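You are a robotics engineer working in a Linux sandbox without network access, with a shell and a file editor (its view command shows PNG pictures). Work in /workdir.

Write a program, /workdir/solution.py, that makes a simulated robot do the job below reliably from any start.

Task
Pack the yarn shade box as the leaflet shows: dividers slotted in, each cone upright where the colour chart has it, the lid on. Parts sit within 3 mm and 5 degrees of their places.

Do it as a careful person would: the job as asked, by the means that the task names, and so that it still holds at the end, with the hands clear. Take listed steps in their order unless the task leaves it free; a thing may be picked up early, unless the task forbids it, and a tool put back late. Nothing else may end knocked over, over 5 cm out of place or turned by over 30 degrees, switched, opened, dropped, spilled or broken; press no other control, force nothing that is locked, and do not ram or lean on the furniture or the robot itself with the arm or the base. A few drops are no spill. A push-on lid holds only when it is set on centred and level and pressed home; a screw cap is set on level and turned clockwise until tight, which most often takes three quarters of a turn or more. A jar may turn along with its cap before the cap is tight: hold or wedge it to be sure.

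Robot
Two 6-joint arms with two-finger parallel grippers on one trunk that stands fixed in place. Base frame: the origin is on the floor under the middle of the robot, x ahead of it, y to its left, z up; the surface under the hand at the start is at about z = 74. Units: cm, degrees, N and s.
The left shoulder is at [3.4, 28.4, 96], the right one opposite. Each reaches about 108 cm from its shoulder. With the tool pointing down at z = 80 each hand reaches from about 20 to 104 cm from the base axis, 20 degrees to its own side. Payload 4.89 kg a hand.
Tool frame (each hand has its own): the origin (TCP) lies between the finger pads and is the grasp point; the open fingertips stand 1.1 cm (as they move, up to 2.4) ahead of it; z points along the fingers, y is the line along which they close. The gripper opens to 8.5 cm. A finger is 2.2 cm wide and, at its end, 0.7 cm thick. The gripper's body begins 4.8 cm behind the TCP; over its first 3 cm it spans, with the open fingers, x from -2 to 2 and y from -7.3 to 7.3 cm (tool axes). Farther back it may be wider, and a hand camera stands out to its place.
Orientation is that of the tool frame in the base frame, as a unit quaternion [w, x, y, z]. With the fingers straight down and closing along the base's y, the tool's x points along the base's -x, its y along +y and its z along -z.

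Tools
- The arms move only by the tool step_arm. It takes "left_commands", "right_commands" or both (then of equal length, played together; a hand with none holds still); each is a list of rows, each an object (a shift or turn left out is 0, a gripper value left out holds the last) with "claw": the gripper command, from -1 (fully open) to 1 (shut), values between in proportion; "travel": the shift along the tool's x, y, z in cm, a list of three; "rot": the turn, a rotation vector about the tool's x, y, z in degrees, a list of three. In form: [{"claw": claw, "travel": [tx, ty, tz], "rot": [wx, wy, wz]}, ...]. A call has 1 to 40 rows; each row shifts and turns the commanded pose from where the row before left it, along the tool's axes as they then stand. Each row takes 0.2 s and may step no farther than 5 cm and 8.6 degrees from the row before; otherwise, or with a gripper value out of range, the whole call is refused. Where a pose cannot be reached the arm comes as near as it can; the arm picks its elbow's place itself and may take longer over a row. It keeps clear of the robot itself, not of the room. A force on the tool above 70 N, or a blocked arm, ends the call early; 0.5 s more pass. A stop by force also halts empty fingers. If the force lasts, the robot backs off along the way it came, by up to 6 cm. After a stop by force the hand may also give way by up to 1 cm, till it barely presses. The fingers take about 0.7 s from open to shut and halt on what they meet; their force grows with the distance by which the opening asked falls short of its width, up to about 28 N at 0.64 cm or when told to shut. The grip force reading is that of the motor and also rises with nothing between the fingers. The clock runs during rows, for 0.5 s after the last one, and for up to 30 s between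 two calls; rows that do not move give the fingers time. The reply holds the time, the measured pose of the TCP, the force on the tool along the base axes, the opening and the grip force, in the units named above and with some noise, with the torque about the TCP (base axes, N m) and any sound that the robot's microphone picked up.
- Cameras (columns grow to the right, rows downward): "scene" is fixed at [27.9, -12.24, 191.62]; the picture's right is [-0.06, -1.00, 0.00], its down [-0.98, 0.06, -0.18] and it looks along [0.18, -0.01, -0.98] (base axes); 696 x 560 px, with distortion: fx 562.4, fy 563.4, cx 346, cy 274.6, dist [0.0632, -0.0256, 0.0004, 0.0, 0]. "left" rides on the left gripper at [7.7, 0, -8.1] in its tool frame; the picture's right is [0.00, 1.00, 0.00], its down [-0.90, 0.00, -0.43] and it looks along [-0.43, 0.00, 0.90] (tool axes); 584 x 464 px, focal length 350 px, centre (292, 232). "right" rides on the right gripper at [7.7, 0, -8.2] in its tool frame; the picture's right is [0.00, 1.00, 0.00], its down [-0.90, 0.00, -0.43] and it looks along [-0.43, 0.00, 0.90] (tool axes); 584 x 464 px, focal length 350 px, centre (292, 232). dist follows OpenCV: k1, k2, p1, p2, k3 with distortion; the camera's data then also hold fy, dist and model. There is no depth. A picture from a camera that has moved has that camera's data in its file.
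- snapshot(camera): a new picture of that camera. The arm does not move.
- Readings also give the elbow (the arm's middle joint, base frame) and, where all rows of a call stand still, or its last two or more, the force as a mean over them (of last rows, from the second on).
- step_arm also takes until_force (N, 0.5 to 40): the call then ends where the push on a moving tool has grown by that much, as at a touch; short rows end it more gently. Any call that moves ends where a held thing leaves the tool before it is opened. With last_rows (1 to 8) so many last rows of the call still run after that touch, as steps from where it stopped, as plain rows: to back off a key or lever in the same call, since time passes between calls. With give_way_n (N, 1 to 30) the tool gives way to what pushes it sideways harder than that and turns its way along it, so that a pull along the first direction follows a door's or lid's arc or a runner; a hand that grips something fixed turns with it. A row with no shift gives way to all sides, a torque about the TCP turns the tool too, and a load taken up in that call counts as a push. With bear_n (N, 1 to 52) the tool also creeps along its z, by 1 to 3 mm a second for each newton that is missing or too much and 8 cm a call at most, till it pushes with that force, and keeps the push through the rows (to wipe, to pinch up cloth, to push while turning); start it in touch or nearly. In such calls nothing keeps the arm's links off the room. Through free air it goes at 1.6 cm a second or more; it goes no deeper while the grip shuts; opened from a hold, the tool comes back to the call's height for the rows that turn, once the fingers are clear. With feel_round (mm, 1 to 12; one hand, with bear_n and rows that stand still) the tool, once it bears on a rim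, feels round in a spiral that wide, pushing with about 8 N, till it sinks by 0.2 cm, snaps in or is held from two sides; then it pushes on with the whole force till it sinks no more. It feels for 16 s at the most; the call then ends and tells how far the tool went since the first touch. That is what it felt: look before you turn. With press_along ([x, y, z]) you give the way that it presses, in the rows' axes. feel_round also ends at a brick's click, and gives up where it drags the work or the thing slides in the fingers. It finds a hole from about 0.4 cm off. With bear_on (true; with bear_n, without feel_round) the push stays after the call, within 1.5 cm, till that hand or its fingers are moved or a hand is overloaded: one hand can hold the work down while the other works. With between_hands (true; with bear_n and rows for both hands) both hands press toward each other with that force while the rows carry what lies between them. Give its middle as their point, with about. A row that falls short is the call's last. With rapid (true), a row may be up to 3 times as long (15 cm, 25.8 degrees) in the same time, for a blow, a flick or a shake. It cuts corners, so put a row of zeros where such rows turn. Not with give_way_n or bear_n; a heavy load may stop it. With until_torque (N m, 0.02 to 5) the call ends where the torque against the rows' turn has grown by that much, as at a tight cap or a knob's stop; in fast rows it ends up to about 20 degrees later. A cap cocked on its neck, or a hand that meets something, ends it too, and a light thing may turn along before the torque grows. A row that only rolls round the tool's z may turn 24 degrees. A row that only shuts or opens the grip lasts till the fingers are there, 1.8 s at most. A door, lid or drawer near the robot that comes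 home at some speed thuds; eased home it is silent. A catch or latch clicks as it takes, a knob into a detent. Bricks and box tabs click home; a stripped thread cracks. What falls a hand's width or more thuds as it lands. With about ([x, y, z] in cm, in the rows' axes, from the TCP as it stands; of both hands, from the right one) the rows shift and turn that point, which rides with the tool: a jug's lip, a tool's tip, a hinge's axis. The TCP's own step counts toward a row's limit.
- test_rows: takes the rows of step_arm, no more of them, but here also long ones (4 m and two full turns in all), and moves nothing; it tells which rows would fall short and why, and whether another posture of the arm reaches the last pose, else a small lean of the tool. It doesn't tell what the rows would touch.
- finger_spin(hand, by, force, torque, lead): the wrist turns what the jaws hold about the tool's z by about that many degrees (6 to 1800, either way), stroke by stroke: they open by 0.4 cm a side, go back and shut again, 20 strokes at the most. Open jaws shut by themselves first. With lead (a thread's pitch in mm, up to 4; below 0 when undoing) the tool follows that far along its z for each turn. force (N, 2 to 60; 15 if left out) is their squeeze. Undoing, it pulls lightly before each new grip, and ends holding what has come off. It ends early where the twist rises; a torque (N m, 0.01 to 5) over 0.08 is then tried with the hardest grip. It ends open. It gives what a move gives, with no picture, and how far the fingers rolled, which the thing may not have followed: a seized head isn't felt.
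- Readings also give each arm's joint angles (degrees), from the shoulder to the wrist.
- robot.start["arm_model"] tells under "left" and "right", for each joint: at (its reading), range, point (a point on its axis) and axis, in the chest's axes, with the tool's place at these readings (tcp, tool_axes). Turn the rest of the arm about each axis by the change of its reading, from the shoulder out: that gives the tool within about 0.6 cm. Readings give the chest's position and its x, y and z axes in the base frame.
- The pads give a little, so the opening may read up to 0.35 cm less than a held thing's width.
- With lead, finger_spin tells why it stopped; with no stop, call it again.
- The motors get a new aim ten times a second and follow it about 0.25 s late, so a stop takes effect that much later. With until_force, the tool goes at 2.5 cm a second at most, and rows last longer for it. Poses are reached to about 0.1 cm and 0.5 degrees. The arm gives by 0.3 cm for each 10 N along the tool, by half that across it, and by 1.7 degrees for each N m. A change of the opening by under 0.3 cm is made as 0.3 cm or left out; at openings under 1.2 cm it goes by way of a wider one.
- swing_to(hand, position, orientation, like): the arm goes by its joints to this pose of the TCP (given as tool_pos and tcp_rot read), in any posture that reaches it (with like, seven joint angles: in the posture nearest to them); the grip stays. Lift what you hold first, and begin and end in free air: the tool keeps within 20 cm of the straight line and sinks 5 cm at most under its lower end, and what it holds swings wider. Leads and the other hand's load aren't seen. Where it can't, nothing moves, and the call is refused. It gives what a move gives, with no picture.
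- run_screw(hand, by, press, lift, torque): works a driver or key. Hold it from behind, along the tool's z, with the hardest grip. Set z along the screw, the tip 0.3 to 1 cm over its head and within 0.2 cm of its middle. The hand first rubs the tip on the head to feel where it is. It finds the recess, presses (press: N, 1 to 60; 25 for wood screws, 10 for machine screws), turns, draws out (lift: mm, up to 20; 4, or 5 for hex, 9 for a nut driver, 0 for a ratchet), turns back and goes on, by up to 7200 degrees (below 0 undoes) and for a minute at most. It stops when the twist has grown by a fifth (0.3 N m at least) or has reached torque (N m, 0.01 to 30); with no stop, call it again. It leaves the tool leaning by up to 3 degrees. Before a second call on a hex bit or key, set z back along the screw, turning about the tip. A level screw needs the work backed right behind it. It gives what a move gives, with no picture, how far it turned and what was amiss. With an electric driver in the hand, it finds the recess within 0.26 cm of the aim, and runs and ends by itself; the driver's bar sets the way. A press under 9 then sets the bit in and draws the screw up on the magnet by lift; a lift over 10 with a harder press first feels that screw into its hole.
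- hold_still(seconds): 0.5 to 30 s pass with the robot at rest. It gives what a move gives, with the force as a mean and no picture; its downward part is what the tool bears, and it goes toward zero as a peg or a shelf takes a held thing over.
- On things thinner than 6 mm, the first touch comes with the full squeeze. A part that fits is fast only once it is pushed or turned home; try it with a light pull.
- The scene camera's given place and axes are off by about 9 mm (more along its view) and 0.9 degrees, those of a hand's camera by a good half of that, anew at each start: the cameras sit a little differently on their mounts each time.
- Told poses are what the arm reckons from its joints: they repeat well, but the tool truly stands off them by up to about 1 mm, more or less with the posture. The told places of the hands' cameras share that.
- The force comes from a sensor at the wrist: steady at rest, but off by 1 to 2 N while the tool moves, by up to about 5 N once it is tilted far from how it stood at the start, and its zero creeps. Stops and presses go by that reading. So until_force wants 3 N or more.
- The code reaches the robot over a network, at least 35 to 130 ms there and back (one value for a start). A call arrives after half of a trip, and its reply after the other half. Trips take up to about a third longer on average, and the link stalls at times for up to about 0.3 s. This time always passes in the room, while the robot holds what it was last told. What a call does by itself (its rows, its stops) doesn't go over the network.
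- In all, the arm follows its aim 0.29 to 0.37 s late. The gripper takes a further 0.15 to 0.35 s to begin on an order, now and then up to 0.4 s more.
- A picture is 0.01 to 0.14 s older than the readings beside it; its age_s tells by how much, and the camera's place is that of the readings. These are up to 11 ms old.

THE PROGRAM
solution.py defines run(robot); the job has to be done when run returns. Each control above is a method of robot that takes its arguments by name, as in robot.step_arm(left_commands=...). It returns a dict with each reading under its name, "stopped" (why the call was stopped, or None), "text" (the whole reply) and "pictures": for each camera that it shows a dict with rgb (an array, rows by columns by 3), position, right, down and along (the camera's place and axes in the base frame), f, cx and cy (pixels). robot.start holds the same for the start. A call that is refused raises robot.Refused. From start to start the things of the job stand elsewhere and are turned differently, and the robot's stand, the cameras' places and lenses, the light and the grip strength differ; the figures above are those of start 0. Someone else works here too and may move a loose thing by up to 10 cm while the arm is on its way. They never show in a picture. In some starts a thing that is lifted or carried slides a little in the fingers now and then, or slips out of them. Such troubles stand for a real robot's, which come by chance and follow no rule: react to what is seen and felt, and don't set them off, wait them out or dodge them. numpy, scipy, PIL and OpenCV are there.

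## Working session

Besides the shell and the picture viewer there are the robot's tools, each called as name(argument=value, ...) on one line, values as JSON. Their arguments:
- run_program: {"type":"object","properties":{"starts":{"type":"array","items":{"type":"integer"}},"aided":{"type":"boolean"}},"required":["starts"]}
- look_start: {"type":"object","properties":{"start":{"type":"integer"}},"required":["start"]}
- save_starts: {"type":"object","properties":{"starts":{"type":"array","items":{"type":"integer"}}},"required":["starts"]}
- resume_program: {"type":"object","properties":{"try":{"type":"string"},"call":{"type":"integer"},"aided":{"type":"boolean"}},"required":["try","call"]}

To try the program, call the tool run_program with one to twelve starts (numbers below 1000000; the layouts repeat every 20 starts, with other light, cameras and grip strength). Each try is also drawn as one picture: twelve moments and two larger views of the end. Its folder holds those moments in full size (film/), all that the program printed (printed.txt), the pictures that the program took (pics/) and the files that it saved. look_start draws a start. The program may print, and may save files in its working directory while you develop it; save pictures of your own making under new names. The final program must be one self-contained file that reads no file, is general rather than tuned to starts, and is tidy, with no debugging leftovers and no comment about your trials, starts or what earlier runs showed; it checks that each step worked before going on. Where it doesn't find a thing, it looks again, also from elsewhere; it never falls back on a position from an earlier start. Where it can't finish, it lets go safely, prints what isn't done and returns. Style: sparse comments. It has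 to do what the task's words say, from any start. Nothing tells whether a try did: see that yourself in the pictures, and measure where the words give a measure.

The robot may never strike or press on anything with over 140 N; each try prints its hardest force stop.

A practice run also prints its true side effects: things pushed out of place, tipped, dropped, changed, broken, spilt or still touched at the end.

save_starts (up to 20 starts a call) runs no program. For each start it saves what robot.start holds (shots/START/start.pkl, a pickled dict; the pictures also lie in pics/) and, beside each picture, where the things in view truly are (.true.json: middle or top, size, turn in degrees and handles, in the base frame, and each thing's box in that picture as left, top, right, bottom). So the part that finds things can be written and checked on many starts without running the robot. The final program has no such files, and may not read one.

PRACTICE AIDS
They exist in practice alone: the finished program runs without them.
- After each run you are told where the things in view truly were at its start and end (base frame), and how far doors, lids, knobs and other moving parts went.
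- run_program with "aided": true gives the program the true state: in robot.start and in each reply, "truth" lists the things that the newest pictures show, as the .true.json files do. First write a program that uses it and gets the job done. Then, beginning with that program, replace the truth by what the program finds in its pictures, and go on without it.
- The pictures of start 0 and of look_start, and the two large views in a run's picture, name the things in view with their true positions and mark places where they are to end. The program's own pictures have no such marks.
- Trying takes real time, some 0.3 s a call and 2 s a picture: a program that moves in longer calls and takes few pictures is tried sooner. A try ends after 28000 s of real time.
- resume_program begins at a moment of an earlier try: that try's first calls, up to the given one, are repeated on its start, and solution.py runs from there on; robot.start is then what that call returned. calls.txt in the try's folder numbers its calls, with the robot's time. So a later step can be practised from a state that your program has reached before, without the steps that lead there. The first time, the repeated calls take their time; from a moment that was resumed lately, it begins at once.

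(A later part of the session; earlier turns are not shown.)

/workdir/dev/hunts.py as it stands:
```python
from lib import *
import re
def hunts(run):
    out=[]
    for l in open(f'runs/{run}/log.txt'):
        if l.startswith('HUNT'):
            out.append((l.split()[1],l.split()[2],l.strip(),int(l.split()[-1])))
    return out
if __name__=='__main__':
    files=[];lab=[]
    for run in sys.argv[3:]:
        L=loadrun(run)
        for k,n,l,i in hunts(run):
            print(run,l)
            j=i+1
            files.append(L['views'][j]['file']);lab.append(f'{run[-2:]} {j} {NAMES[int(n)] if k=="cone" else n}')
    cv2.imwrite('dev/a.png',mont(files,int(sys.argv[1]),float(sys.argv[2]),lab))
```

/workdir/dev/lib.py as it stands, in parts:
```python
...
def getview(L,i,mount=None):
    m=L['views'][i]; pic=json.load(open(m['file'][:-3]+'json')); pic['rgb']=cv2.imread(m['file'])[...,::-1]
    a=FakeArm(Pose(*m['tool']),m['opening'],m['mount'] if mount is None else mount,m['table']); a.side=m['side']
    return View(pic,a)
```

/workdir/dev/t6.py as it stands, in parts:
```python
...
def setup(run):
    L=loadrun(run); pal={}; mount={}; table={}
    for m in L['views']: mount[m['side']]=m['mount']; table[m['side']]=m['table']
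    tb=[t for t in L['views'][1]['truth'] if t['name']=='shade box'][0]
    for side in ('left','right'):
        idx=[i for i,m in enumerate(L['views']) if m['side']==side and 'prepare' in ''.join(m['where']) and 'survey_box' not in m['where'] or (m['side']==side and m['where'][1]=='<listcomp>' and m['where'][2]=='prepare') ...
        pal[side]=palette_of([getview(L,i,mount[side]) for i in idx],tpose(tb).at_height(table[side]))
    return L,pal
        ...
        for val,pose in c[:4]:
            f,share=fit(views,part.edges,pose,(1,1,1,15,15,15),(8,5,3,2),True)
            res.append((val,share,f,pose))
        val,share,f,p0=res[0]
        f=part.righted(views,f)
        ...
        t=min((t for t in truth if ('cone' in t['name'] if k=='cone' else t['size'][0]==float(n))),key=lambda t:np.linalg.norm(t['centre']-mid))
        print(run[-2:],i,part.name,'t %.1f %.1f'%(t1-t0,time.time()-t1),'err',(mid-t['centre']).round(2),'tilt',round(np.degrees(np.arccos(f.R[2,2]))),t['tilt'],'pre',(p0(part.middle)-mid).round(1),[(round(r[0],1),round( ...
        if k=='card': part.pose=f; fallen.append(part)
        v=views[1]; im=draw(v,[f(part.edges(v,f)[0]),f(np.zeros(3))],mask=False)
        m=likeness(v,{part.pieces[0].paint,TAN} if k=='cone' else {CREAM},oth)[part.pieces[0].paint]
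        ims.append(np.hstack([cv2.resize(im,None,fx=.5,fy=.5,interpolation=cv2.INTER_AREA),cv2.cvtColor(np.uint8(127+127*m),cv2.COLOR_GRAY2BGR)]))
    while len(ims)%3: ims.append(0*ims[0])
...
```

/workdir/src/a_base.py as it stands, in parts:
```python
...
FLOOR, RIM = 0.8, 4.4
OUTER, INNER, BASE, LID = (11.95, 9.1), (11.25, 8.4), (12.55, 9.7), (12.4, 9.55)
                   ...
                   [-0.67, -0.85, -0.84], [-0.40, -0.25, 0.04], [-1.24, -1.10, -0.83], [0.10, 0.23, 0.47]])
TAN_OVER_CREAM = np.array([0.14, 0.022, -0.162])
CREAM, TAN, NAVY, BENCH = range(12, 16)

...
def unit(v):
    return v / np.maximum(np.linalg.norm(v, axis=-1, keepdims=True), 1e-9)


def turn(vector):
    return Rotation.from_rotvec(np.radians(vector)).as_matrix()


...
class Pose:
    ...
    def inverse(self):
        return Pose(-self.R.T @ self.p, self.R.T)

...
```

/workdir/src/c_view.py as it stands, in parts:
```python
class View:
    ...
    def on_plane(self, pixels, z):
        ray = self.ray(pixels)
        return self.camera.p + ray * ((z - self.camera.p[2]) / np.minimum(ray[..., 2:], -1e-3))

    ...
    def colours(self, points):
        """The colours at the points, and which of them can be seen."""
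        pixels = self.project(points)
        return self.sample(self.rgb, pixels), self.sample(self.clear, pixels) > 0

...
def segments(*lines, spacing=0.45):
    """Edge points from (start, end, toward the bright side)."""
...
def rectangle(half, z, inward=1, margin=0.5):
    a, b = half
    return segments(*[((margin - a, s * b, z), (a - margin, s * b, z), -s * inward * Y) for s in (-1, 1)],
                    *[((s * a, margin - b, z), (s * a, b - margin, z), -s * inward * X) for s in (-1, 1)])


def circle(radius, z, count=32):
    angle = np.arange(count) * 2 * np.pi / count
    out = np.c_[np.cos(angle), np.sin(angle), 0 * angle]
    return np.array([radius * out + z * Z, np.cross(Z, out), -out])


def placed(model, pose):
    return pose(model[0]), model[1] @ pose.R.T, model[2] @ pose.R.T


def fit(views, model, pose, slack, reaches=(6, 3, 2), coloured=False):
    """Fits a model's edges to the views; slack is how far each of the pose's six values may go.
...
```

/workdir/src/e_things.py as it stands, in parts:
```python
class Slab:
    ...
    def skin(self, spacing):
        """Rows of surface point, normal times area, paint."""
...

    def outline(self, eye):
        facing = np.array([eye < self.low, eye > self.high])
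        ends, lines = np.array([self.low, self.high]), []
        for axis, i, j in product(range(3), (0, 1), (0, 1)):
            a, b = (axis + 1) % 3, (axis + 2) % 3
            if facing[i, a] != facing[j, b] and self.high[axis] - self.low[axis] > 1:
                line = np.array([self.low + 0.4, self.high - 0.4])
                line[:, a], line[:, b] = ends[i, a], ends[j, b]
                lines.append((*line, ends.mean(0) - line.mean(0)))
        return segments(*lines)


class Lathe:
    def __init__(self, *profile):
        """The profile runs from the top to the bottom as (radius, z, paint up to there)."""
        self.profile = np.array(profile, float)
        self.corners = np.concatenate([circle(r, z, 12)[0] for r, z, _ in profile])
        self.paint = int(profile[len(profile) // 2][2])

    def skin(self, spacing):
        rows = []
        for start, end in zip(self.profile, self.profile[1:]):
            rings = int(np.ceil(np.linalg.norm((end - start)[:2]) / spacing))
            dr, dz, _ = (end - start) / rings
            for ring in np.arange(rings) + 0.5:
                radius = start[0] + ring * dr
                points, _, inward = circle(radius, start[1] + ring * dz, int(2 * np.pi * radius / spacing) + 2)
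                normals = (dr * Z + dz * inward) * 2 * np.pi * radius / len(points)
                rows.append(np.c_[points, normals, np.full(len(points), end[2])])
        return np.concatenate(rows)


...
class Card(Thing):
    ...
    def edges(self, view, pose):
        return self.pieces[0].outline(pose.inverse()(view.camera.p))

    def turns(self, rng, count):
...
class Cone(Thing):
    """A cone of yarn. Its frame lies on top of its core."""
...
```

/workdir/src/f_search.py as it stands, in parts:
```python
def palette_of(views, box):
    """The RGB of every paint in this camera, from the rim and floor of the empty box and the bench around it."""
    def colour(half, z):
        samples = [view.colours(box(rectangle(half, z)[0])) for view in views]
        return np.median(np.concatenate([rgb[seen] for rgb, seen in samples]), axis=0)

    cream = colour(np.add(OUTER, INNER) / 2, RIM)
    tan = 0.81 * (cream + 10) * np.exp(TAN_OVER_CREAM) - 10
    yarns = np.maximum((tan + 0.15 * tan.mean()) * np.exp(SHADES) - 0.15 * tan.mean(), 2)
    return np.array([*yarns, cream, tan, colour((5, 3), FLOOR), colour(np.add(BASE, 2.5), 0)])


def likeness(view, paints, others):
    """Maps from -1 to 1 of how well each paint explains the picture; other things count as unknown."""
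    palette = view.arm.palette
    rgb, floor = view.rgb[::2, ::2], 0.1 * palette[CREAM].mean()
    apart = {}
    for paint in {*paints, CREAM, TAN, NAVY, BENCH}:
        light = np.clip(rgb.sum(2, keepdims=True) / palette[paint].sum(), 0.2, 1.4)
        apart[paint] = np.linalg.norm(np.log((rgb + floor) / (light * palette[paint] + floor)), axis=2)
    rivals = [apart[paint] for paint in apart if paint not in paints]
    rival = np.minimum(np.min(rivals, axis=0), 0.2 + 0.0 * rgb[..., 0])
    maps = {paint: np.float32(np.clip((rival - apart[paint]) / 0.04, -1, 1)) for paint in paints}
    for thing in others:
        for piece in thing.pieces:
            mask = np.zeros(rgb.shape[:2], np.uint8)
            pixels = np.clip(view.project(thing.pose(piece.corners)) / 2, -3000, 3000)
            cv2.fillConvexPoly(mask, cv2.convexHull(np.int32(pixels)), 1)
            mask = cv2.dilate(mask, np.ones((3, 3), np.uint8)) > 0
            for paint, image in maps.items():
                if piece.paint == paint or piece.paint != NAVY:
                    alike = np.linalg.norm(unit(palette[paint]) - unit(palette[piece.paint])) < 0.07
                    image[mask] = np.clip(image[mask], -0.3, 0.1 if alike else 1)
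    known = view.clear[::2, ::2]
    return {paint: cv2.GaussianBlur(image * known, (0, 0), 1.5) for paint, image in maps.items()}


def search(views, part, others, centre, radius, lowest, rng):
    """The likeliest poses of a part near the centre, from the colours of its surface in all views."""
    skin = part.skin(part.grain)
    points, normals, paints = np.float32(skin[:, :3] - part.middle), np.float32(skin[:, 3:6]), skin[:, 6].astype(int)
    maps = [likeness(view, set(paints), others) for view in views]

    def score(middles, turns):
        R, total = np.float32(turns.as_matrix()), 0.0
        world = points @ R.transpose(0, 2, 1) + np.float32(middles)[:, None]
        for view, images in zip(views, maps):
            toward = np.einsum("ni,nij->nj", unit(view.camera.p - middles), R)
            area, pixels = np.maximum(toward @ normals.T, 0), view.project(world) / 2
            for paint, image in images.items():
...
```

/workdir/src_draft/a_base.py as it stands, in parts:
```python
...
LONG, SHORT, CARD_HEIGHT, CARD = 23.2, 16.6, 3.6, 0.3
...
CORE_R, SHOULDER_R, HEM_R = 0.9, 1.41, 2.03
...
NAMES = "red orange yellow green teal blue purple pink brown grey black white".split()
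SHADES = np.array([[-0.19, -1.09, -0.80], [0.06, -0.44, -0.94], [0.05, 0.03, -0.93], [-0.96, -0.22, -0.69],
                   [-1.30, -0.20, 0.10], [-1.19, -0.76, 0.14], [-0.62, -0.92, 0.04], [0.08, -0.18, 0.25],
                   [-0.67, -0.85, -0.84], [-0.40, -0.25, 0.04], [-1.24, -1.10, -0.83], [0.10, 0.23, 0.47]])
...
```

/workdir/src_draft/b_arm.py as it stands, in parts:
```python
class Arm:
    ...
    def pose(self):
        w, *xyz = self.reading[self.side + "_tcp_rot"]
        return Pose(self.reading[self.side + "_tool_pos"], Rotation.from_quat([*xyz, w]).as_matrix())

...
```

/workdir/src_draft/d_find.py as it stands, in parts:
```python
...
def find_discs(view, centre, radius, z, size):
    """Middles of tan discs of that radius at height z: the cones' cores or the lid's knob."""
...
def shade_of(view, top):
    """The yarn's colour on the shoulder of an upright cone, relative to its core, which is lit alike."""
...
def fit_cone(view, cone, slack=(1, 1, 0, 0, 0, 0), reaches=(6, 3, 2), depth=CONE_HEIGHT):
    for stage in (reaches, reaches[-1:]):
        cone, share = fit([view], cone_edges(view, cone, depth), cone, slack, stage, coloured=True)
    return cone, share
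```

View /workdir/dev/a.png

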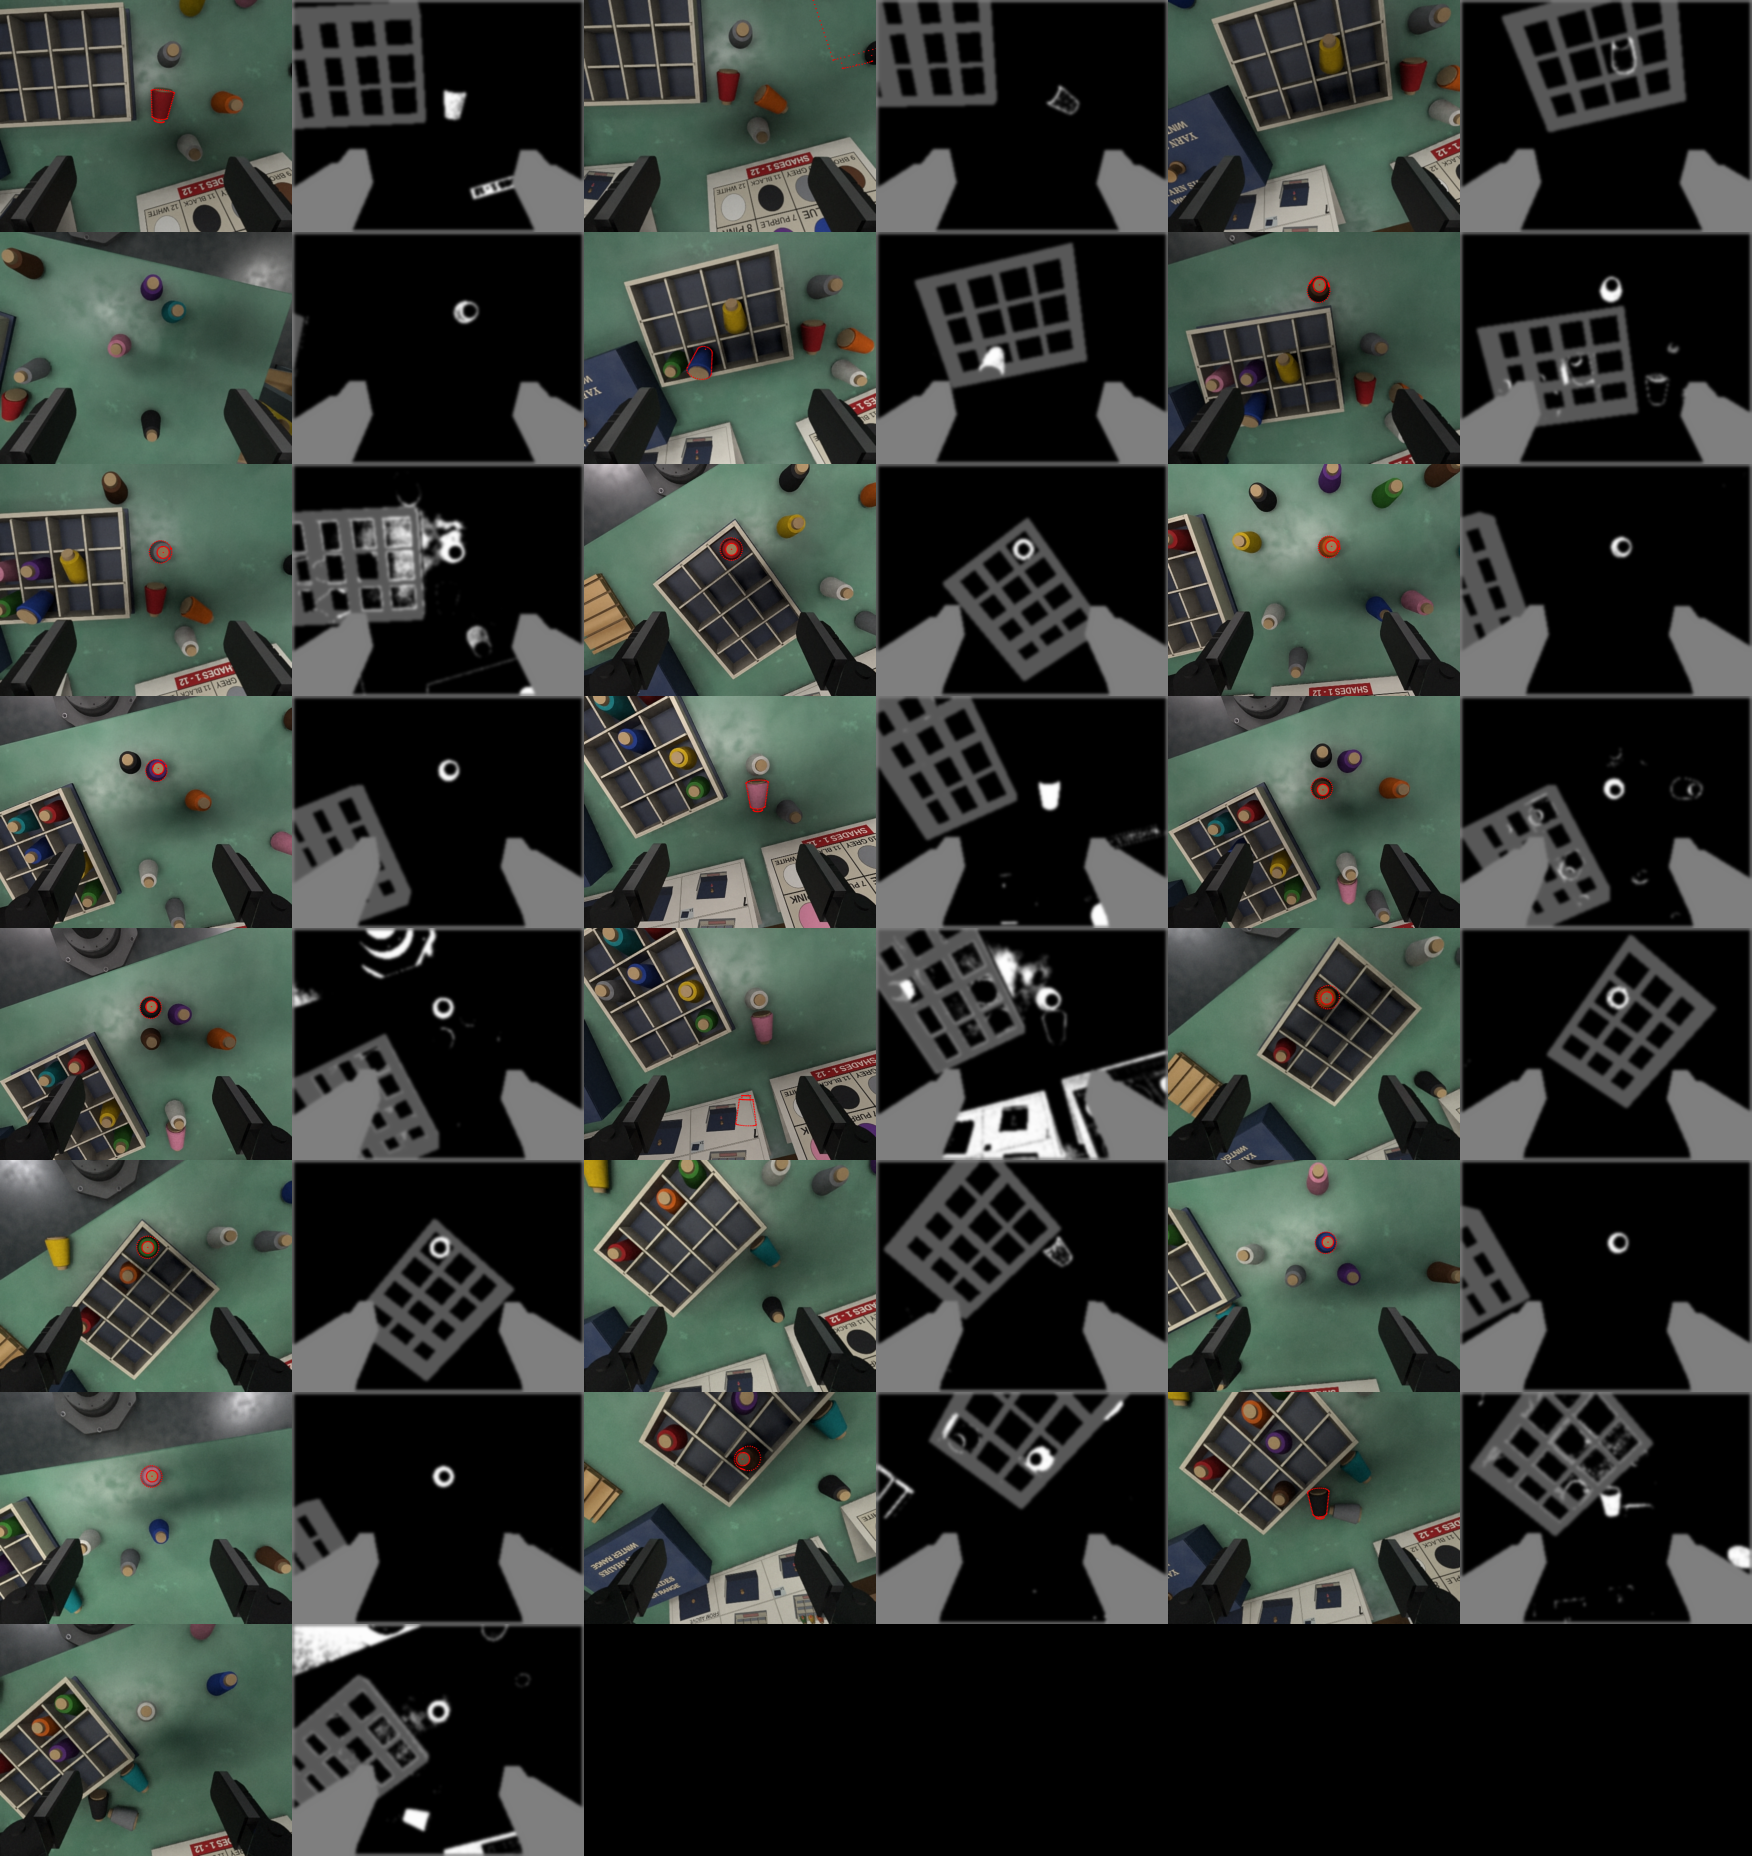

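```bash
cd /workdir; cat > dev/t7.py <<'E'
from t6 import *
acc={k:[] for k in range(13)}
for run in ['007_start2','007_start4','007_start5','007_start6','007_start7','008_start8','008_start9','008_start10','008_start11']:
    L,pal=setup(run); P=pal['left']; per={k:[] for k in range(13)}
    for i,m in enumerate(L['views']):
        if m['side']!='left' or 'locate_cone' not in m['where']: continue
        v=getview(L,i)
        for top in find_discs(v,v.on_plane(np.array([292.,200]),80),28,m['table']+6,CORE_R):
            c,share=fit_cone(v,Pose(top),reaches=(3,2)); s=shade_of(v,c.p)
            if s is None or share<0.85: continue
            d=np.linalg.norm(SHADES-s,axis=1); k=d.argmin()
            if d.min()>0.2: continue
            sk=Cone(k).skin(0.4); w=c(sk[:,:3]); dd=unit(v.camera.p-w); f=(unit(sk[:,3:6])*dd).sum(1)
            use=(f>0.45)&(sk[:,6]==k)&(sk[:,2]<-1.3)&(sk[:,2]>-5)
            if use.sum()>10:
                rgb,seen=v.colours(w[use]); per[k].append(np.median(rgb,0)/P[CREAM])
            per[12].append(v.colours(c(circle(.3,0)[0]))[0].mean(0)/P[CREAM])
    print(run,P[12:].round(0).tolist())
    for k in per:
        if per[k]: acc[k].append(np.median(per[k],0))
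for k in acc:
    a=np.array(acc[k]); n=a/np.linalg.norm(a,axis=1,keepdims=True)
    print((NAMES+['tan'])[k],len(a),np.median(a,0).round(2),'dir sd',n.std(0).round(3),'mag',np.linalg.norm(a,axis=1).round(2), 'model',(P[k if k<12 else TAN]/P[CREAM]).round(2))
E
python3 dev/t7.py
```

```text
007_start2 [[212.0, 195.0, 168.0], [197.0, 160.0, 113.0], [73.0, 77.0, 92.0], [100.0, 126.0, 104.0]]
007_start4 [[196.0, 192.0, 172.0], [182.0, 158.0, 116.0], [68.0, 77.0, 95.0], [94.0, 129.0, 109.0]]
007_start5 [[167.0, 157.0, 142.0], [155.0, 128.0, 94.0], [56.0, 61.0, 76.0], [78.0, 102.0, 90.0]]
007_start6 [[173.0, 165.0, 152.0], [161.0, 135.0, 102.0], [58.0, 64.0, 83.0], [79.0, 108.0, 94.0]]
007_start7 [[178.0, 167.0, 145.0], [165.0, 136.0, 97.0], [62.0, 67.0, 80.0], [87.0, 110.0, 91.0]]
008_start8 [[173.0, 167.0, 147.0], [161.0, 136.0, 98.0], [58.0, 64.0, 78.0], [85.0, 113.0, 94.0]]
008_start9 [[159.0, 152.0, 135.0], [147.0, 124.0, 90.0], [53.0, 58.0, 71.0], [76.0, 100.0, 85.0]]
008_start10 [[188.0, 176.0, 156.0], [175.0, 144.0, 104.0], [61.0, 65.0, 80.0], [86.0, 114.0, 96.0]]
008_start11 [[180.0, 172.0, 149.0], [167.0, 140.0, 100.0], [64.0, 70.0, 83.0], [87.0, 115.0, 96.0]]
red 6 [0.39 0.08 0.09] dir sd [0.008 0.019 0.021] mag [0.45 0.45 0.37 0.32 0.36 0.49] model [0.75 0.2  0.22]
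orange 9 [0.56 0.27 0.07] dir sd [0.004 0.007 0.011] mag [0.63 0.59 0.54 0.66 0.61 0.64 0.84 0.7  0.62] model [0.99 0.48 0.18]
yellow 8 [0.6  0.52 0.06] dir sd [0.002 0.002 0.01 ] mag [0.82 0.6  0.6  0.91 0.67 0.91 0.91 0.77] model [0.98 0.85 0.18]
green 8 [0.14 0.36 0.14] dir sd [0.008 0.01  0.027] mag [0.43 0.38 0.37 0.19 0.41 0.49 0.43 0.47] model [0.29 0.63 0.27]
teal 8 [0.07 0.41 0.47] dir sd [0.006 0.003 0.002] mag [0.49 0.65 0.7  0.69 0.56 0.75 0.46 0.61] model [0.17 0.65 0.75]
blue 8 [0.1  0.19 0.48] dir sd [0.013 0.008 0.005] mag [0.56 0.5  0.58 0.5  0.48 0.46 0.57 0.55] model [0.2  0.32 0.79]
purple 8 [0.24 0.13 0.4 ] dir sd [0.005 0.012 0.005] mag [0.45 0.54 0.35 0.39 0.58 0.65 0.49 0.47] model [0.45 0.25 0.7 ]
pink 6 [0.62 0.4  0.53] dir sd [0.003 0.004 0.006] mag [0.78 0.77 0.83 1.   1.   0.99] model [1.01 0.66 0.9 ]
brown 6 [0.26 0.17 0.12] dir sd [0.008 0.007 0.009] mag [0.33 0.34 0.24 0.31 0.34 0.33] model [0.42 0.28 0.21]
grey 8 [0.34 0.37 0.42] dir sd [0.005 0.003 0.005] mag [0.61 0.73 0.62 0.6  0.73 0.69 0.59 0.72] model [0.58 0.61 0.7 ]
black 7 [0.09 0.1  0.11] dir sd [0.007 0.008 0.01 ] mag [0.19 0.19 0.17 0.13 0.18 0.16 0.17] model [0.19 0.19 0.21]
white 8 [0.61 0.65 0.69] dir sd [0.005 0.004 0.005] mag [0.99 1.16 1.19 0.98 1.09 0.96 1.21 1.23] model [1.04 1.06 1.15]
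tan 9 [0.89 0.79 0.64] dir sd [0.003 0.001 0.002] mag [1.34 1.32 1.45 1.21 1.29 1.35 1.4  1.38 1.36] model [0.93 0.82 0.67]
```

```bash
cd /workdir; python3 - <<'E'
s=open('src/a_base.py').read()
s=s.replace('''TAN_OVER_CREAM = np.array([0.14, 0.022, -0.162])
''','''# The yarns' flanks, the card and the cores, as RGB over that of the box's rim.
PAINTS = np.array([[0.56, 0.12, 0.13], [0.76, 0.37, 0.10], [0.76, 0.66, 0.09], [0.20, 0.50, 0.19],
                   [0.10, 0.54, 0.62], [0.14, 0.26, 0.64], [0.34, 0.18, 0.55], [0.80, 0.52, 0.69],
                   [0.35, 0.23, 0.16], [0.45, 0.49, 0.56], [0.13, 0.14, 0.155], [0.86, 0.91, 0.97],
                   [1.00, 1.00, 1.00], [0.89, 0.79, 0.64]])
''')
open('src/a_base.py','w').write(s)
s=open('src/f_search.py').read()
s=s[:s.index('    tan = 0.81')]+'''    return np.array([*PAINTS * cream, colour((5, 3), FLOOR), colour(np.add(BASE, 2.5), 0)])
'''+s[s.index('\n\ndef likeness'):]
s=s.replace("rgb, floor = view.rgb[::2, ::2], 0.1 * palette[CREAM].mean()","rgb, floor = view.rgb[::2, ::2], 0.14 * palette[CREAM].mean()")
s=s.replace("0.2, 1.4)","0.2, 1.6)").replace("0.2 + 0.0 * rgb[..., 0])","0.2)")
s=s.replace("def likeness(view, paints, others):","def likeness(view, paints, others, width):")
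s=s.replace('''    known = view.clear[::2, ::2]
    return {paint: cv2.GaussianBlur(image * known, (0, 0), 1.5) for paint, image in maps.items()}
''','''    for paint, image in maps.items():
        image = cv2.GaussianBlur(image * view.clear[::2, ::2], (0, 0), 1.5)
        maps[paint] = image - 2 * np.maximum(cv2.GaussianBlur(image, (0, 0), width), 0)
    return maps
''')
s=s.replace("maps = [likeness(view, set(paints), others) for view in views]","""width = np.median(np.ptp(points, axis=0))
    maps = [likeness(view, set(paints), others, 0.4 * width * view.f / np.linalg.norm(view.camera.p - centre))
            for view in views]""")
s+='''

def unhidden(part, cloud):
    """The part's edges as a model for fit, without those that lie behind the cloud's points."""
    tree = cKDTree(cloud)

    def model(view, pose):
        edges = part.edges(view, pose)
        points = pose(edges[0])
        rays = points[:, None] + unit(view.camera.p - points)[:, None] * np.arange(0.5, 9, 0.3)[:, None]
        return edges[:, tree.query(rays, distance_upper_bound=0.3)[0].min(1) > 0.3]
    return model
'''
open('src/f_search.py','w').write(s)
s=open('dev/t6.py').read()
s=s.replace("fit(views,part.edges,pose","fit(views,unhidden(part,np.concatenate([o.pose(o.points) for o in oth])),pose").replace("else {CREAM},oth)","else {CREAM},oth,9)").replace("127+127*m","127+127*m.clip(-1,1)").replace("(round(r[0],1),round(r[1],2)) for","'%.1f/%.2f'%r[:2] for")
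open('dev/t6.py','w').write(s)
E
python3 dev/t6.py 008_start9 008_start10 008_start11; python3 dev/t6.py 009_start{12,13,14,15,16,17,18,19}
```

```text
t9 43 red cone t 0.5 0.2 err [-0.01 -0.06  0.02] tilt 98 97 pre [0.1 0.  0. ] ['10.9/0.90', '7.9/0.44', '7.4/0.45', '5.7/0.38']
t9 47 orange cone t 0.5 0.2 err [-0.04 -0.07  0.04] tilt 97 97 pre [ 0.1  0.1 -0. ] ['10.2/0.84', '5.5/0.34', '5.2/0.36', '1.8/0.25']
t9 51 yellow cone t 0.6 0.2 err [-0.01 -0.11  0.09] tilt 42 42 pre [ 0.1  0.1 -0.2] ['12.4/0.90', '11.5/0.44', '10.9/0.51', '9.1/0.26']
t9 59 teal cone t 1.0 0.1 err [-0.   -0.02 -0.04] tilt 0 0 pre [0.  0.  0.1] ['5.3/0.96', '0.0/0.00', '0.0/0.00', '0.0/0.00']
t9 63 blue cone t 0.6 0.2 err [ 0.03 -0.01  0.14] tilt 152 152 pre [-0.  -0.  -0.3] ['13.1/0.73', '11.2/0.40', '10.5/0.34', '8.0/0.42']
t9 75 brown cone t 0.9 0.2 err [-0.03 -0.09 -0.01] tilt 0 0 pre [-0.1  0.   0. ] ['8.4/0.94', '3.1/0.40', '1.4/0.29', '1.1/0.24']
t9 79 grey cone t 1.0 0.2 err [ 0.02 -0.02 -0.04] tilt 0 0 pre [-0.1 -0.   0.1] ['7.9/0.87', '0.2/0.27', '0.1/0.31', '-0.2/0.00']
10 37 red cone t 0.7 0.2 err [-0.   -0.04  0.81] tilt 0 0 pre [ 0.  -0.  -0.8] ['6.8/0.78', '3.8/0.41', '2.3/0.39', '2.1/0.37']
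10 41 orange cone t 1.0 0.2 err [-0.03 -0.04  0.02] tilt 0 0 pre [ 0. -0.  0.] ['4.7/0.94', '1.0/0.46', '0.8/0.41', '0.7/0.19']
10 64 purple cone t 1.1 0.1 err [-0.01 -0.01 -0.  ] tilt 0 0 pre [0. 0. 0.] ['6.1/0.97', '0.0/0.00', '0.0/0.00', '0.0/0.00']
10 73 pink cone t 0.6 0.1 err [-0.   -0.06  0.02] tilt 97 97 pre [ 0.1 -0.   0.1] ['13.3/0.81', '10.4/0.49', '6.9/0.53']
10 77 brown cone t 0.7 0.2 err [ 0.01  0.03 -0.01] tilt 0 0 pre [ 0. -0.  0.] ['8.8/0.97', '4.6/0.28', '3.5/0.22', '-0.4/0.28']
10 85 black cone t 1.1 0.1 err [-2.86 -4.77  0.01] tilt 0 0 pre [0. 0. 0.] ['6.8/0.99', '3.2/0.00', '0.0/0.00', '0.0/0.00']
10 89 white cone t 1.1 0.2 err [14.54 -7.75  1.54] tilt 45 97 pre [ 0.2 -0.3  0. ] ['8.8/0.24', '8.7/0.36', '8.6/0.94', '8.4/0.39']
11 43 orange cone t 0.7 0.2 err [0.22 0.25 0.08] tilt 7 0 pre [-0.1 -0.2 -0.1] ['6.2/0.76', '3.1/0.49', '3.0/0.56', '2.1/0.35']
11 51 green cone t 0.8 0.2 err [-0.06  0.    0.78] tilt 0 0 pre [ 0.   0.1 -0.7] ['7.2/0.70', '3.0/0.42', '2.4/0.37', '2.4/0.44']
11 55 teal cone t 0.7 0.2 err [-0.06 -0.04  0.05] tilt 100 97 pre [-0.  0. -0.] ['8.6/0.84', '5.5/0.41', '5.4/0.40', '2.1/0.28']
11 59 blue cone t 1.1 0.1 err [ 0.03 -0.05 -0.07] tilt 0 0 pre [-0.  -0.   0.1] ['5.4/0.99', '0.0/0.00', '0.0/0.00', '0.0/0.00']
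11 67 pink cone t 0.7 0.2 err [-0.07 -0.04  0.01] tilt 0 0 pre [ 0. -0.  0.] ['8.1/0.91', '-0.4/0.44', '-0.9/0.22', '-1.2/0.18']
11 76 brown cone t 0.7 0.2 err [-0.18 -0.03  0.65] tilt 19 18 pre [ 0.2 -0.  -0.6] ['10.6/0.70', '8.1/0.34', '7.0/0.37', '6.9/0.42']
11 84 black cone t 0.7 0.2 err [-3.91 -3.79  0.03] tilt 96 97 pre [ 0.1  0.  -0. ] ['11.0/0.86', '7.7/0.52', '6.5/0.47', '6.1/0.46']
11 88 white cone t 1.1 0.2 err [-0.04  0.15  0.18] tilt 95 97 pre [ 0.1 -0.3 -0.1] ['9.2/0.62', '8.9/0.93', '7.0/0.45', '5.0/0.42']
12 15 long divider t 1.0 0.2 err [0.06 0.01 0.1 ] tilt 91 91 pre [ 0.1 -0.  -0.3] ['66.6/0.94', '66.6/0.94', '66.0/0.94', '65.3/0.94']
12 20 long divider t 1.0 0.1 err [-0.03 -0.03  0.23] tilt 95 90 pre [-0.   0.  -0.1] ['73.9/0.97', '73.9/0.97']
12 25 short divider t 0.8 0.1 err [-0.04  0.    0.12] tilt 101 99 pre [ 0.1  0.1 -0.4] ['21.9/0.91', '21.9/0.91', '19.4/0.91']Traceback (most recent call last):
  File "/workdir/dev/t6.py", line 39, in <module>
    f,share=fit(views,unhidden(part,np.concatenate([o.pose(o.points) for o in oth])),pose,(1,1,1,15,15,15),(8,5,3,2),True)
            ~~~^^^^^^^^^^^^^^^^^^^^^^^^^^^^^^^^^^^^^^^^^^^^^^^^^^^^^^^^^^^^^^^^^^^^^^^^^^^^^^^^^^^^^^^^^^^^^^^^^^^^^^^^^^^
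  File "/workdir/src/c_view.py", line 119, in fit
    seen = [view.edges(*placed(edges, pose.nudged(x)), reach, coloured) for view, edges in zip(views, models)]
            ~~~~~~~~~~^^^^^^^^^^^^^^^^^^^^^^^^^^^^^^^^^^^^^^^^^^^^^^^^^
  File "/workdir/src/c_view.py", line 63, in edges
    profile = sum(self.sample(image, line + k * tangent[:, None]) for k in (-1.5, 0, 1.5)) / 3
              ~~~^^^^^^^^^^^^^^^^^^^^^^^^^^^^^^^^^^^^^^^^^^^^^^^^^^^^^^^^^^^^^^^^^^^^^^^^^
  File "/workdir/src/c_view.py", line 63, in <genexpr>
    profile = sum(self.sample(image, line + k * tangent[:, None]) for k in (-1.5, 0, 1.5)) / 3
                  ~~~~~~~~~~~^^^^^^^^^^^^^^^^^^^^^^^^^^^^^^^^^^^^
  File "/workdir/src/c_view.py", line 47, in sample
    return cv2.remap(image, grid, None, cv2.INTER_LINEAR).reshape(shape + image.shape[2:])
           ~~~~~~~~~^^^^^^^^^^^^^^^^^^^^^^^^^^^^^^^^^^^^^
cv2.error: OpenCV(4.12.0) /io/opencv/modules/imgproc/src/imgwarp.cpp:1703: error: (-215:Assertion failed) !_map1.empty() in function 'remap'
```

```bash
cd /workdir; python3 - <<'E'
s=open('src/e_things.py').read()
a=s.index("    def outline(self, eye):"); b=s.index("\nclass Lathe")
s=s[:a].rstrip()+"\n\n"+s[b:]
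s=s.replace('''        return self.pieces[0].outline(pose.inverse()(view.camera.p))
''','''        """The face toward the camera and, on a standing divider, the far side of its upper edge."""
        near = np.copysign(CARD / 2, pose.inverse()(view.camera.p)[1])
        face = Pose((0, near, -CARD_HEIGHT / 2), turn(90 * X))
        edges = np.array(placed(rectangle((self.length / 2, CARD_HEIGHT / 2), 0), face))
        if abs(pose.R[2, 2]) < 0.8:
            return edges
        end, z = self.length / 2 - 0.5, 0 if pose.R[2, 2] > 0 else -CARD_HEIGHT
        return np.concatenate([edges, segments(((-end, -near, z), (end, -near, z), near * Y))], axis=1)
''')
open('src/e_things.py','w').write(s)
s=open('src/f_search.py').read()
s=s.replace('''        return edges[:, tree.query(rays, distance_upper_bound=0.3)[0].min(1) > 0.3]
''','''        free = tree.query(rays, distance_upper_bound=0.3)[0].min(1) > 0.3
        return edges[:, free] if free.any() else edges
''')
open('src/f_search.py','w').write(s)
s=open('dev/t6.py').read()
s=s.replace("(8,5,3,2)","(4,3,2)").replace("c[:4]","c[:8]").replace("val,share,f,p0=res[0]","res.sort(key=lambda r:-r[0]*r[1]**2); res=res[:3]; val,share,f,p0=res[0]")
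open('dev/t6.py','w').write(s)
E
python3 dev/t6.py 008_start9 008_start10 008_start11 | cut -c1-130; python3 dev/t6.py 009_start{12,13,14,15,16,17,18,19}
```

```text
t9 43 red cone t 0.7 0.2 err [-0.01 -0.07  0.02] tilt 98 97 pre [0.1 0.  0. ] ['10.9/0.90', '7.9/0.37', '7.4/0.36']
t9 47 orange cone t 0.6 0.2 err [-0.04 -0.07  0.04] tilt 97 97 pre [ 0.1  0.1 -0. ] ['10.2/0.84', '5.5/0.31', '5.2/0.30']
t9 51 yellow cone t 0.8 0.2 err [-0.01 -0.12  0.09] tilt 42 42 pre [ 0.1  0.1 -0.2] ['12.4/0.91', '11.5/0.51', '10.9/0.51']
t9 59 teal cone t 1.3 0.1 err [-0.   -0.01 -0.04] tilt 0 0 pre [0.  0.  0.1] ['5.3/0.95', '0.0/0.00', '0.0/0.00']
t9 63 blue cone t 0.6 0.2 err [ 0.02 -0.01  0.13] tilt 152 152 pre [-0.  -0.  -0.3] ['13.1/0.73', '11.2/0.32', '10.5/0.31']
t9 75 brown cone t 0.9 0.2 err [-0.03 -0.09 -0.01] tilt 0 0 pre [-0.1  0.   0. ] ['8.4/0.94', '3.1/0.41', '1.1/0.25']
t9 79 grey cone t 1.0 0.2 err [ 0.02 -0.02 -0.04] tilt 0 0 pre [-0.1 -0.   0.1] ['7.9/0.88', '0.2/0.31', '0.1/0.28']
10 37 red cone t 0.7 0.2 err [-0.   -0.04  0.02] tilt 0 0 pre [ 0. -0.  0.] ['6.8/0.96', '3.8/0.43', '2.3/0.49']
10 41 orange cone t 1.1 0.2 err [-0.03 -0.04  0.02] tilt 0 0 pre [ 0. -0.  0.] ['4.7/0.93', '0.7/0.84', '0.8/0.48']
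10 64 purple cone t 1.0 0.1 err [-0.01 -0.02 -0.  ] tilt 0 0 pre [0. 0. 0.] ['6.1/0.97', '0.0/0.00', '0.0/0.00']
10 73 pink cone t 0.5 0.1 err [-0.01 -0.06  0.02] tilt 97 97 pre [ 0.1 -0.   0.1] ['13.3/0.82', '10.4/0.50', '6.9/0.34']
10 77 brown cone t 0.7 0.2 err [ 0.01  0.03 -0.01] tilt 0 0 pre [ 0. -0.  0.] ['8.8/0.97', '4.6/0.25', '3.5/0.18']
10 85 black cone t 1.0 0.1 err [-2.86 -4.77  0.01] tilt 0 0 pre [0. 0. 0.] ['6.8/0.99', '3.2/0.25', '0.0/0.00']
10 89 white cone t 1.0 0.2 err [-5.55  0.15  1.3 ] tilt 0 97 pre [-0.1 -0.   0.1] ['8.6/0.94', '8.7/0.41', '8.4/0.37']
11 43 orange cone t 0.7 0.2 err [ 0.04 -0.03  0.03] tilt 0 0 pre [ 0.   0.1 -0.1] ['6.2/0.93', '3.1/0.48', '3.0/0.34']
11 51 green cone t 0.7 0.2 err [-0.05 -0.    0.03] tilt 0 0 pre [0.  0.1 0.1] ['7.2/0.89', '3.0/0.46', '2.4/0.44']
11 55 teal cone t 0.5 0.2 err [-0.06 -0.03  0.04] tilt 100 97 pre [-0.  0. -0.] ['8.6/0.88', '5.5/0.41', '5.4/0.40']
11 59 blue cone t 1.0 0.1 err [ 0.03 -0.05 -0.07] tilt 0 0 pre [-0.  -0.   0.1] ['5.4/0.99', '0.0/0.00', '0.0/0.00']
11 67 pink cone t 0.7 0.2 err [-0.07 -0.04  0.01] tilt 0 0 pre [ 0. -0.  0.] ['8.1/0.90', '-0.9/0.15', '-1.4/0.14']
11 76 brown cone t 0.6 0.3 err [ 0.01  0.02 -0.06] tilt 19 18 pre [ 0.  -0.1  0.1] ['10.6/0.81', '8.1/0.37', '7.0/0.30']
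11 84 black cone t 0.7 0.3 err [-3.89 -3.8   0.03] tilt 97 97 pre [ 0.1  0.  -0. ] ['11.0/0.87', '7.7/0.50', '6.5/0.44']
11 88 white cone t 1.1 0.2 err [ 5.51 12.21 -0.8 ] tilt 0 0 pre [-0. -0.  0.] ['8.9/0.92', '9.2/0.64', '7.0/0.41']
12 15 long divider t 0.9 0.1 err [0.04 0.   0.01] tilt 90 91 pre [ 0.1  0.  -0.2] ['66.6/0.98', '66.6/0.98', '66.0/0.98']
12 20 long divider t 1.0 0.1 err [-0.03 -0.02  0.09] tilt 90 90 pre [-0.  -0.   0.1] ['73.9/0.99', '73.7/0.98', '68.2/0.99']
12 25 short divider t 0.7 0.1 err [-0.04 -0.03  0.04] tilt 98 99 pre [ 0.1  0.1 -0.3] ['21.7/0.96', '21.7/0.96']
12 30 short divider t 0.7 0.2 err [-0.07 -0.04 -0.01] tilt 83 81 pre [ 0.2  0.1 -2.8] ['28.3/0.96', '28.3/0.96', '27.8/0.96']
12 35 short divider t 0.8 0.2 err [-21.34  -3.39  -4.05] tilt 87 99 pre [-0.  -0.   0.5] ['9.8/0.55', '9.7/0.54', '9.4/0.55']
13 15 long divider t 1.0 0.1 err [0.01 0.08 0.07] tilt 90 90 pre [-0.   0.1  0.1] ['65.5/0.91', '65.5/0.91', '60.7/0.80']
13 20 long divider t 1.0 0.2 err [ 0.05  0.06 -0.04] tilt 159 159 pre [-0.1  0.  -0.2] ['17.9/0.96', '17.9/0.96', '17.9/0.96']
13 25 short divider t 0.7 0.1 err [ 0.06  0.   -0.02] tilt 122 123 pre [ 0.  -0.  -0.7] ['48.9/0.96', '48.8/0.96', '47.0/0.96']
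13 30 short divider t 0.7 0.1 err [ 18.74 -10.66  -2.54] tilt 151 13 pre [ 0.   0.2 -0.2] ['24.2/0.53', '24.3/0.52']
14 25 short divider t 0.9 0.2 err [-0.03  0.02  0.03] tilt 0 0 pre [0.1 0.  0.1] ['10.6/0.95', '10.6/0.95', '8.0/0.78']
14 30 short divider t 0.8 0.1 err [ 0.   -0.01  0.07] tilt 65 63 pre [-0.1  0.2 -1.7] ['44.1/0.98', '44.1/0.97', '43.9/0.97']
15 20 long divider t 1.3 0.2 err [0.02 0.07 0.06] tilt 0 0 pre [0.  0.1 0.2] ['14.2/0.93', '13.6/0.93', '12.1/0.52']
15 25 short divider t 0.8 0.2 err [-0.74 11.36  0.59] tilt 95 85 pre [-0.4 -0.3 -0.3] ['34.3/0.73', '34.8/0.56', '34.3/0.54']
15 30 short divider t 0.8 0.1 err [0.07 0.03 0.08] tilt 75 74 pre [-0.1 -0.2 -1.1] ['28.0/0.94', '28.0/0.93', '28.0/0.79']
15 35 short divider t 0.8 0.2 err [-0.   -0.03  0.05] tilt 91 90 pre [-0.  -0.2 -0.5] ['46.9/0.97', '46.9/0.97', '46.9/0.97']
16 15 long divider t 1.2 0.1 err [-0.1   0.05 -0.01] tilt 87 90 pre [-0.   0.  -0.2] ['64.3/0.97', '64.3/0.97', '64.1/0.97']
16 20 long divider t 1.3 0.3 err [-0.02  0.36  0.06] tilt 22 22 pre [ 0.  -0.3 -0.1] ['10.9/0.91', '8.0/0.68', '4.4/0.37']
16 25 short divider t 0.8 0.2 err [-0.09  0.03 -0.06] tilt 88 88 pre [ 0.2  0.5 -0.1] ['29.0/0.96', '29.6/0.94', '29.6/0.94']
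16 32 short divider t 0.7 0.2 err [-0.05  0.11 -0.04] tilt 89 89 pre [-0.2  0.1 -0.1] ['27.0/0.95', '27.0/0.95', '22.3/0.94']
16 39 short divider t 0.7 0.2 err [-0.02  0.09  0.01] tilt 88 89 pre [-0.1 -0.1 -0.2] ['44.5/0.97', '44.5/0.97', '44.2/0.97']
17 15 long divider t 1.1 0.1 err [0.   0.03 0.02] tilt 89 90 pre [-0.1  0.1  0.1] ['69.7/0.98', '69.6/0.98', '65.5/0.98']
17 20 long divider t 1.0 0.2 err [-0.06 -0.04 -0.03] tilt 88 88 pre [ 0.   0.  -0.3] ['63.1/0.96', '63.1/0.96', '46.0/0.79']
17 25 short divider t 0.6 0.2 err [ 0.02 -0.02 -0.02] tilt 93 95 pre [ 0.1  0.3 -0.8] ['36.6/0.97', '36.6/0.97', '36.8/0.97']
17 30 short divider t 0.7 0.1 err [-0.01 -0.01 -0.03] tilt 82 80 pre [ 0.1  0.2 -0.2] ['23.0/0.94', '23.0/0.94', '21.7/0.94']
17 35 short divider t 0.8 0.3 err [-0.02 -0.03 -0.  ] tilt 88 90 pre [ 0.4  0.1 -1.6] ['37.3/0.99', '37.3/0.99', '37.2/0.99']
18 25 short divider t 0.9 0.2 err [ 0.04 -0.03  0.1 ] tilt 87 90 pre [ 0.  -0.  -0.9] ['49.4/0.97', '49.4/0.97', '49.3/0.97']
18 30 short divider t 0.8 0.2 err [ 0.04 -0.04  0.11] tilt 90 90 pre [-0.1 -0.   0. ] ['47.0/0.97', '47.0/0.97', '31.9/0.46']
18 37 short divider t 0.8 0.2 err [0.02 0.04 0.1 ] tilt 90 90 pre [-0.2 -0.1  0.1] ['23.9/0.89', '23.9/0.89', '21.7/0.89']
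19 15 long divider t 1.2 0.2 err [ 0.03 -0.03  0.28] tilt 90 90 pre [ 0.1  1.1 -0.7] ['59.8/0.95', '62.2/0.92', '62.2/0.92']
19 20 long divider t 1.3 0.3 err [ 0.08  0.01 -0.01] tilt 12 12 pre [-0.  -0.   0.1] ['20.5/0.95', '20.5/0.95', '19.1/0.95']
19 25 short divider t 0.8 0.2 err [0.17 0.01 0.01] tilt 52 47 pre [-0.   0.1 -1.5] ['35.4/0.83', '35.5/0.54', '35.7/0.53']
```

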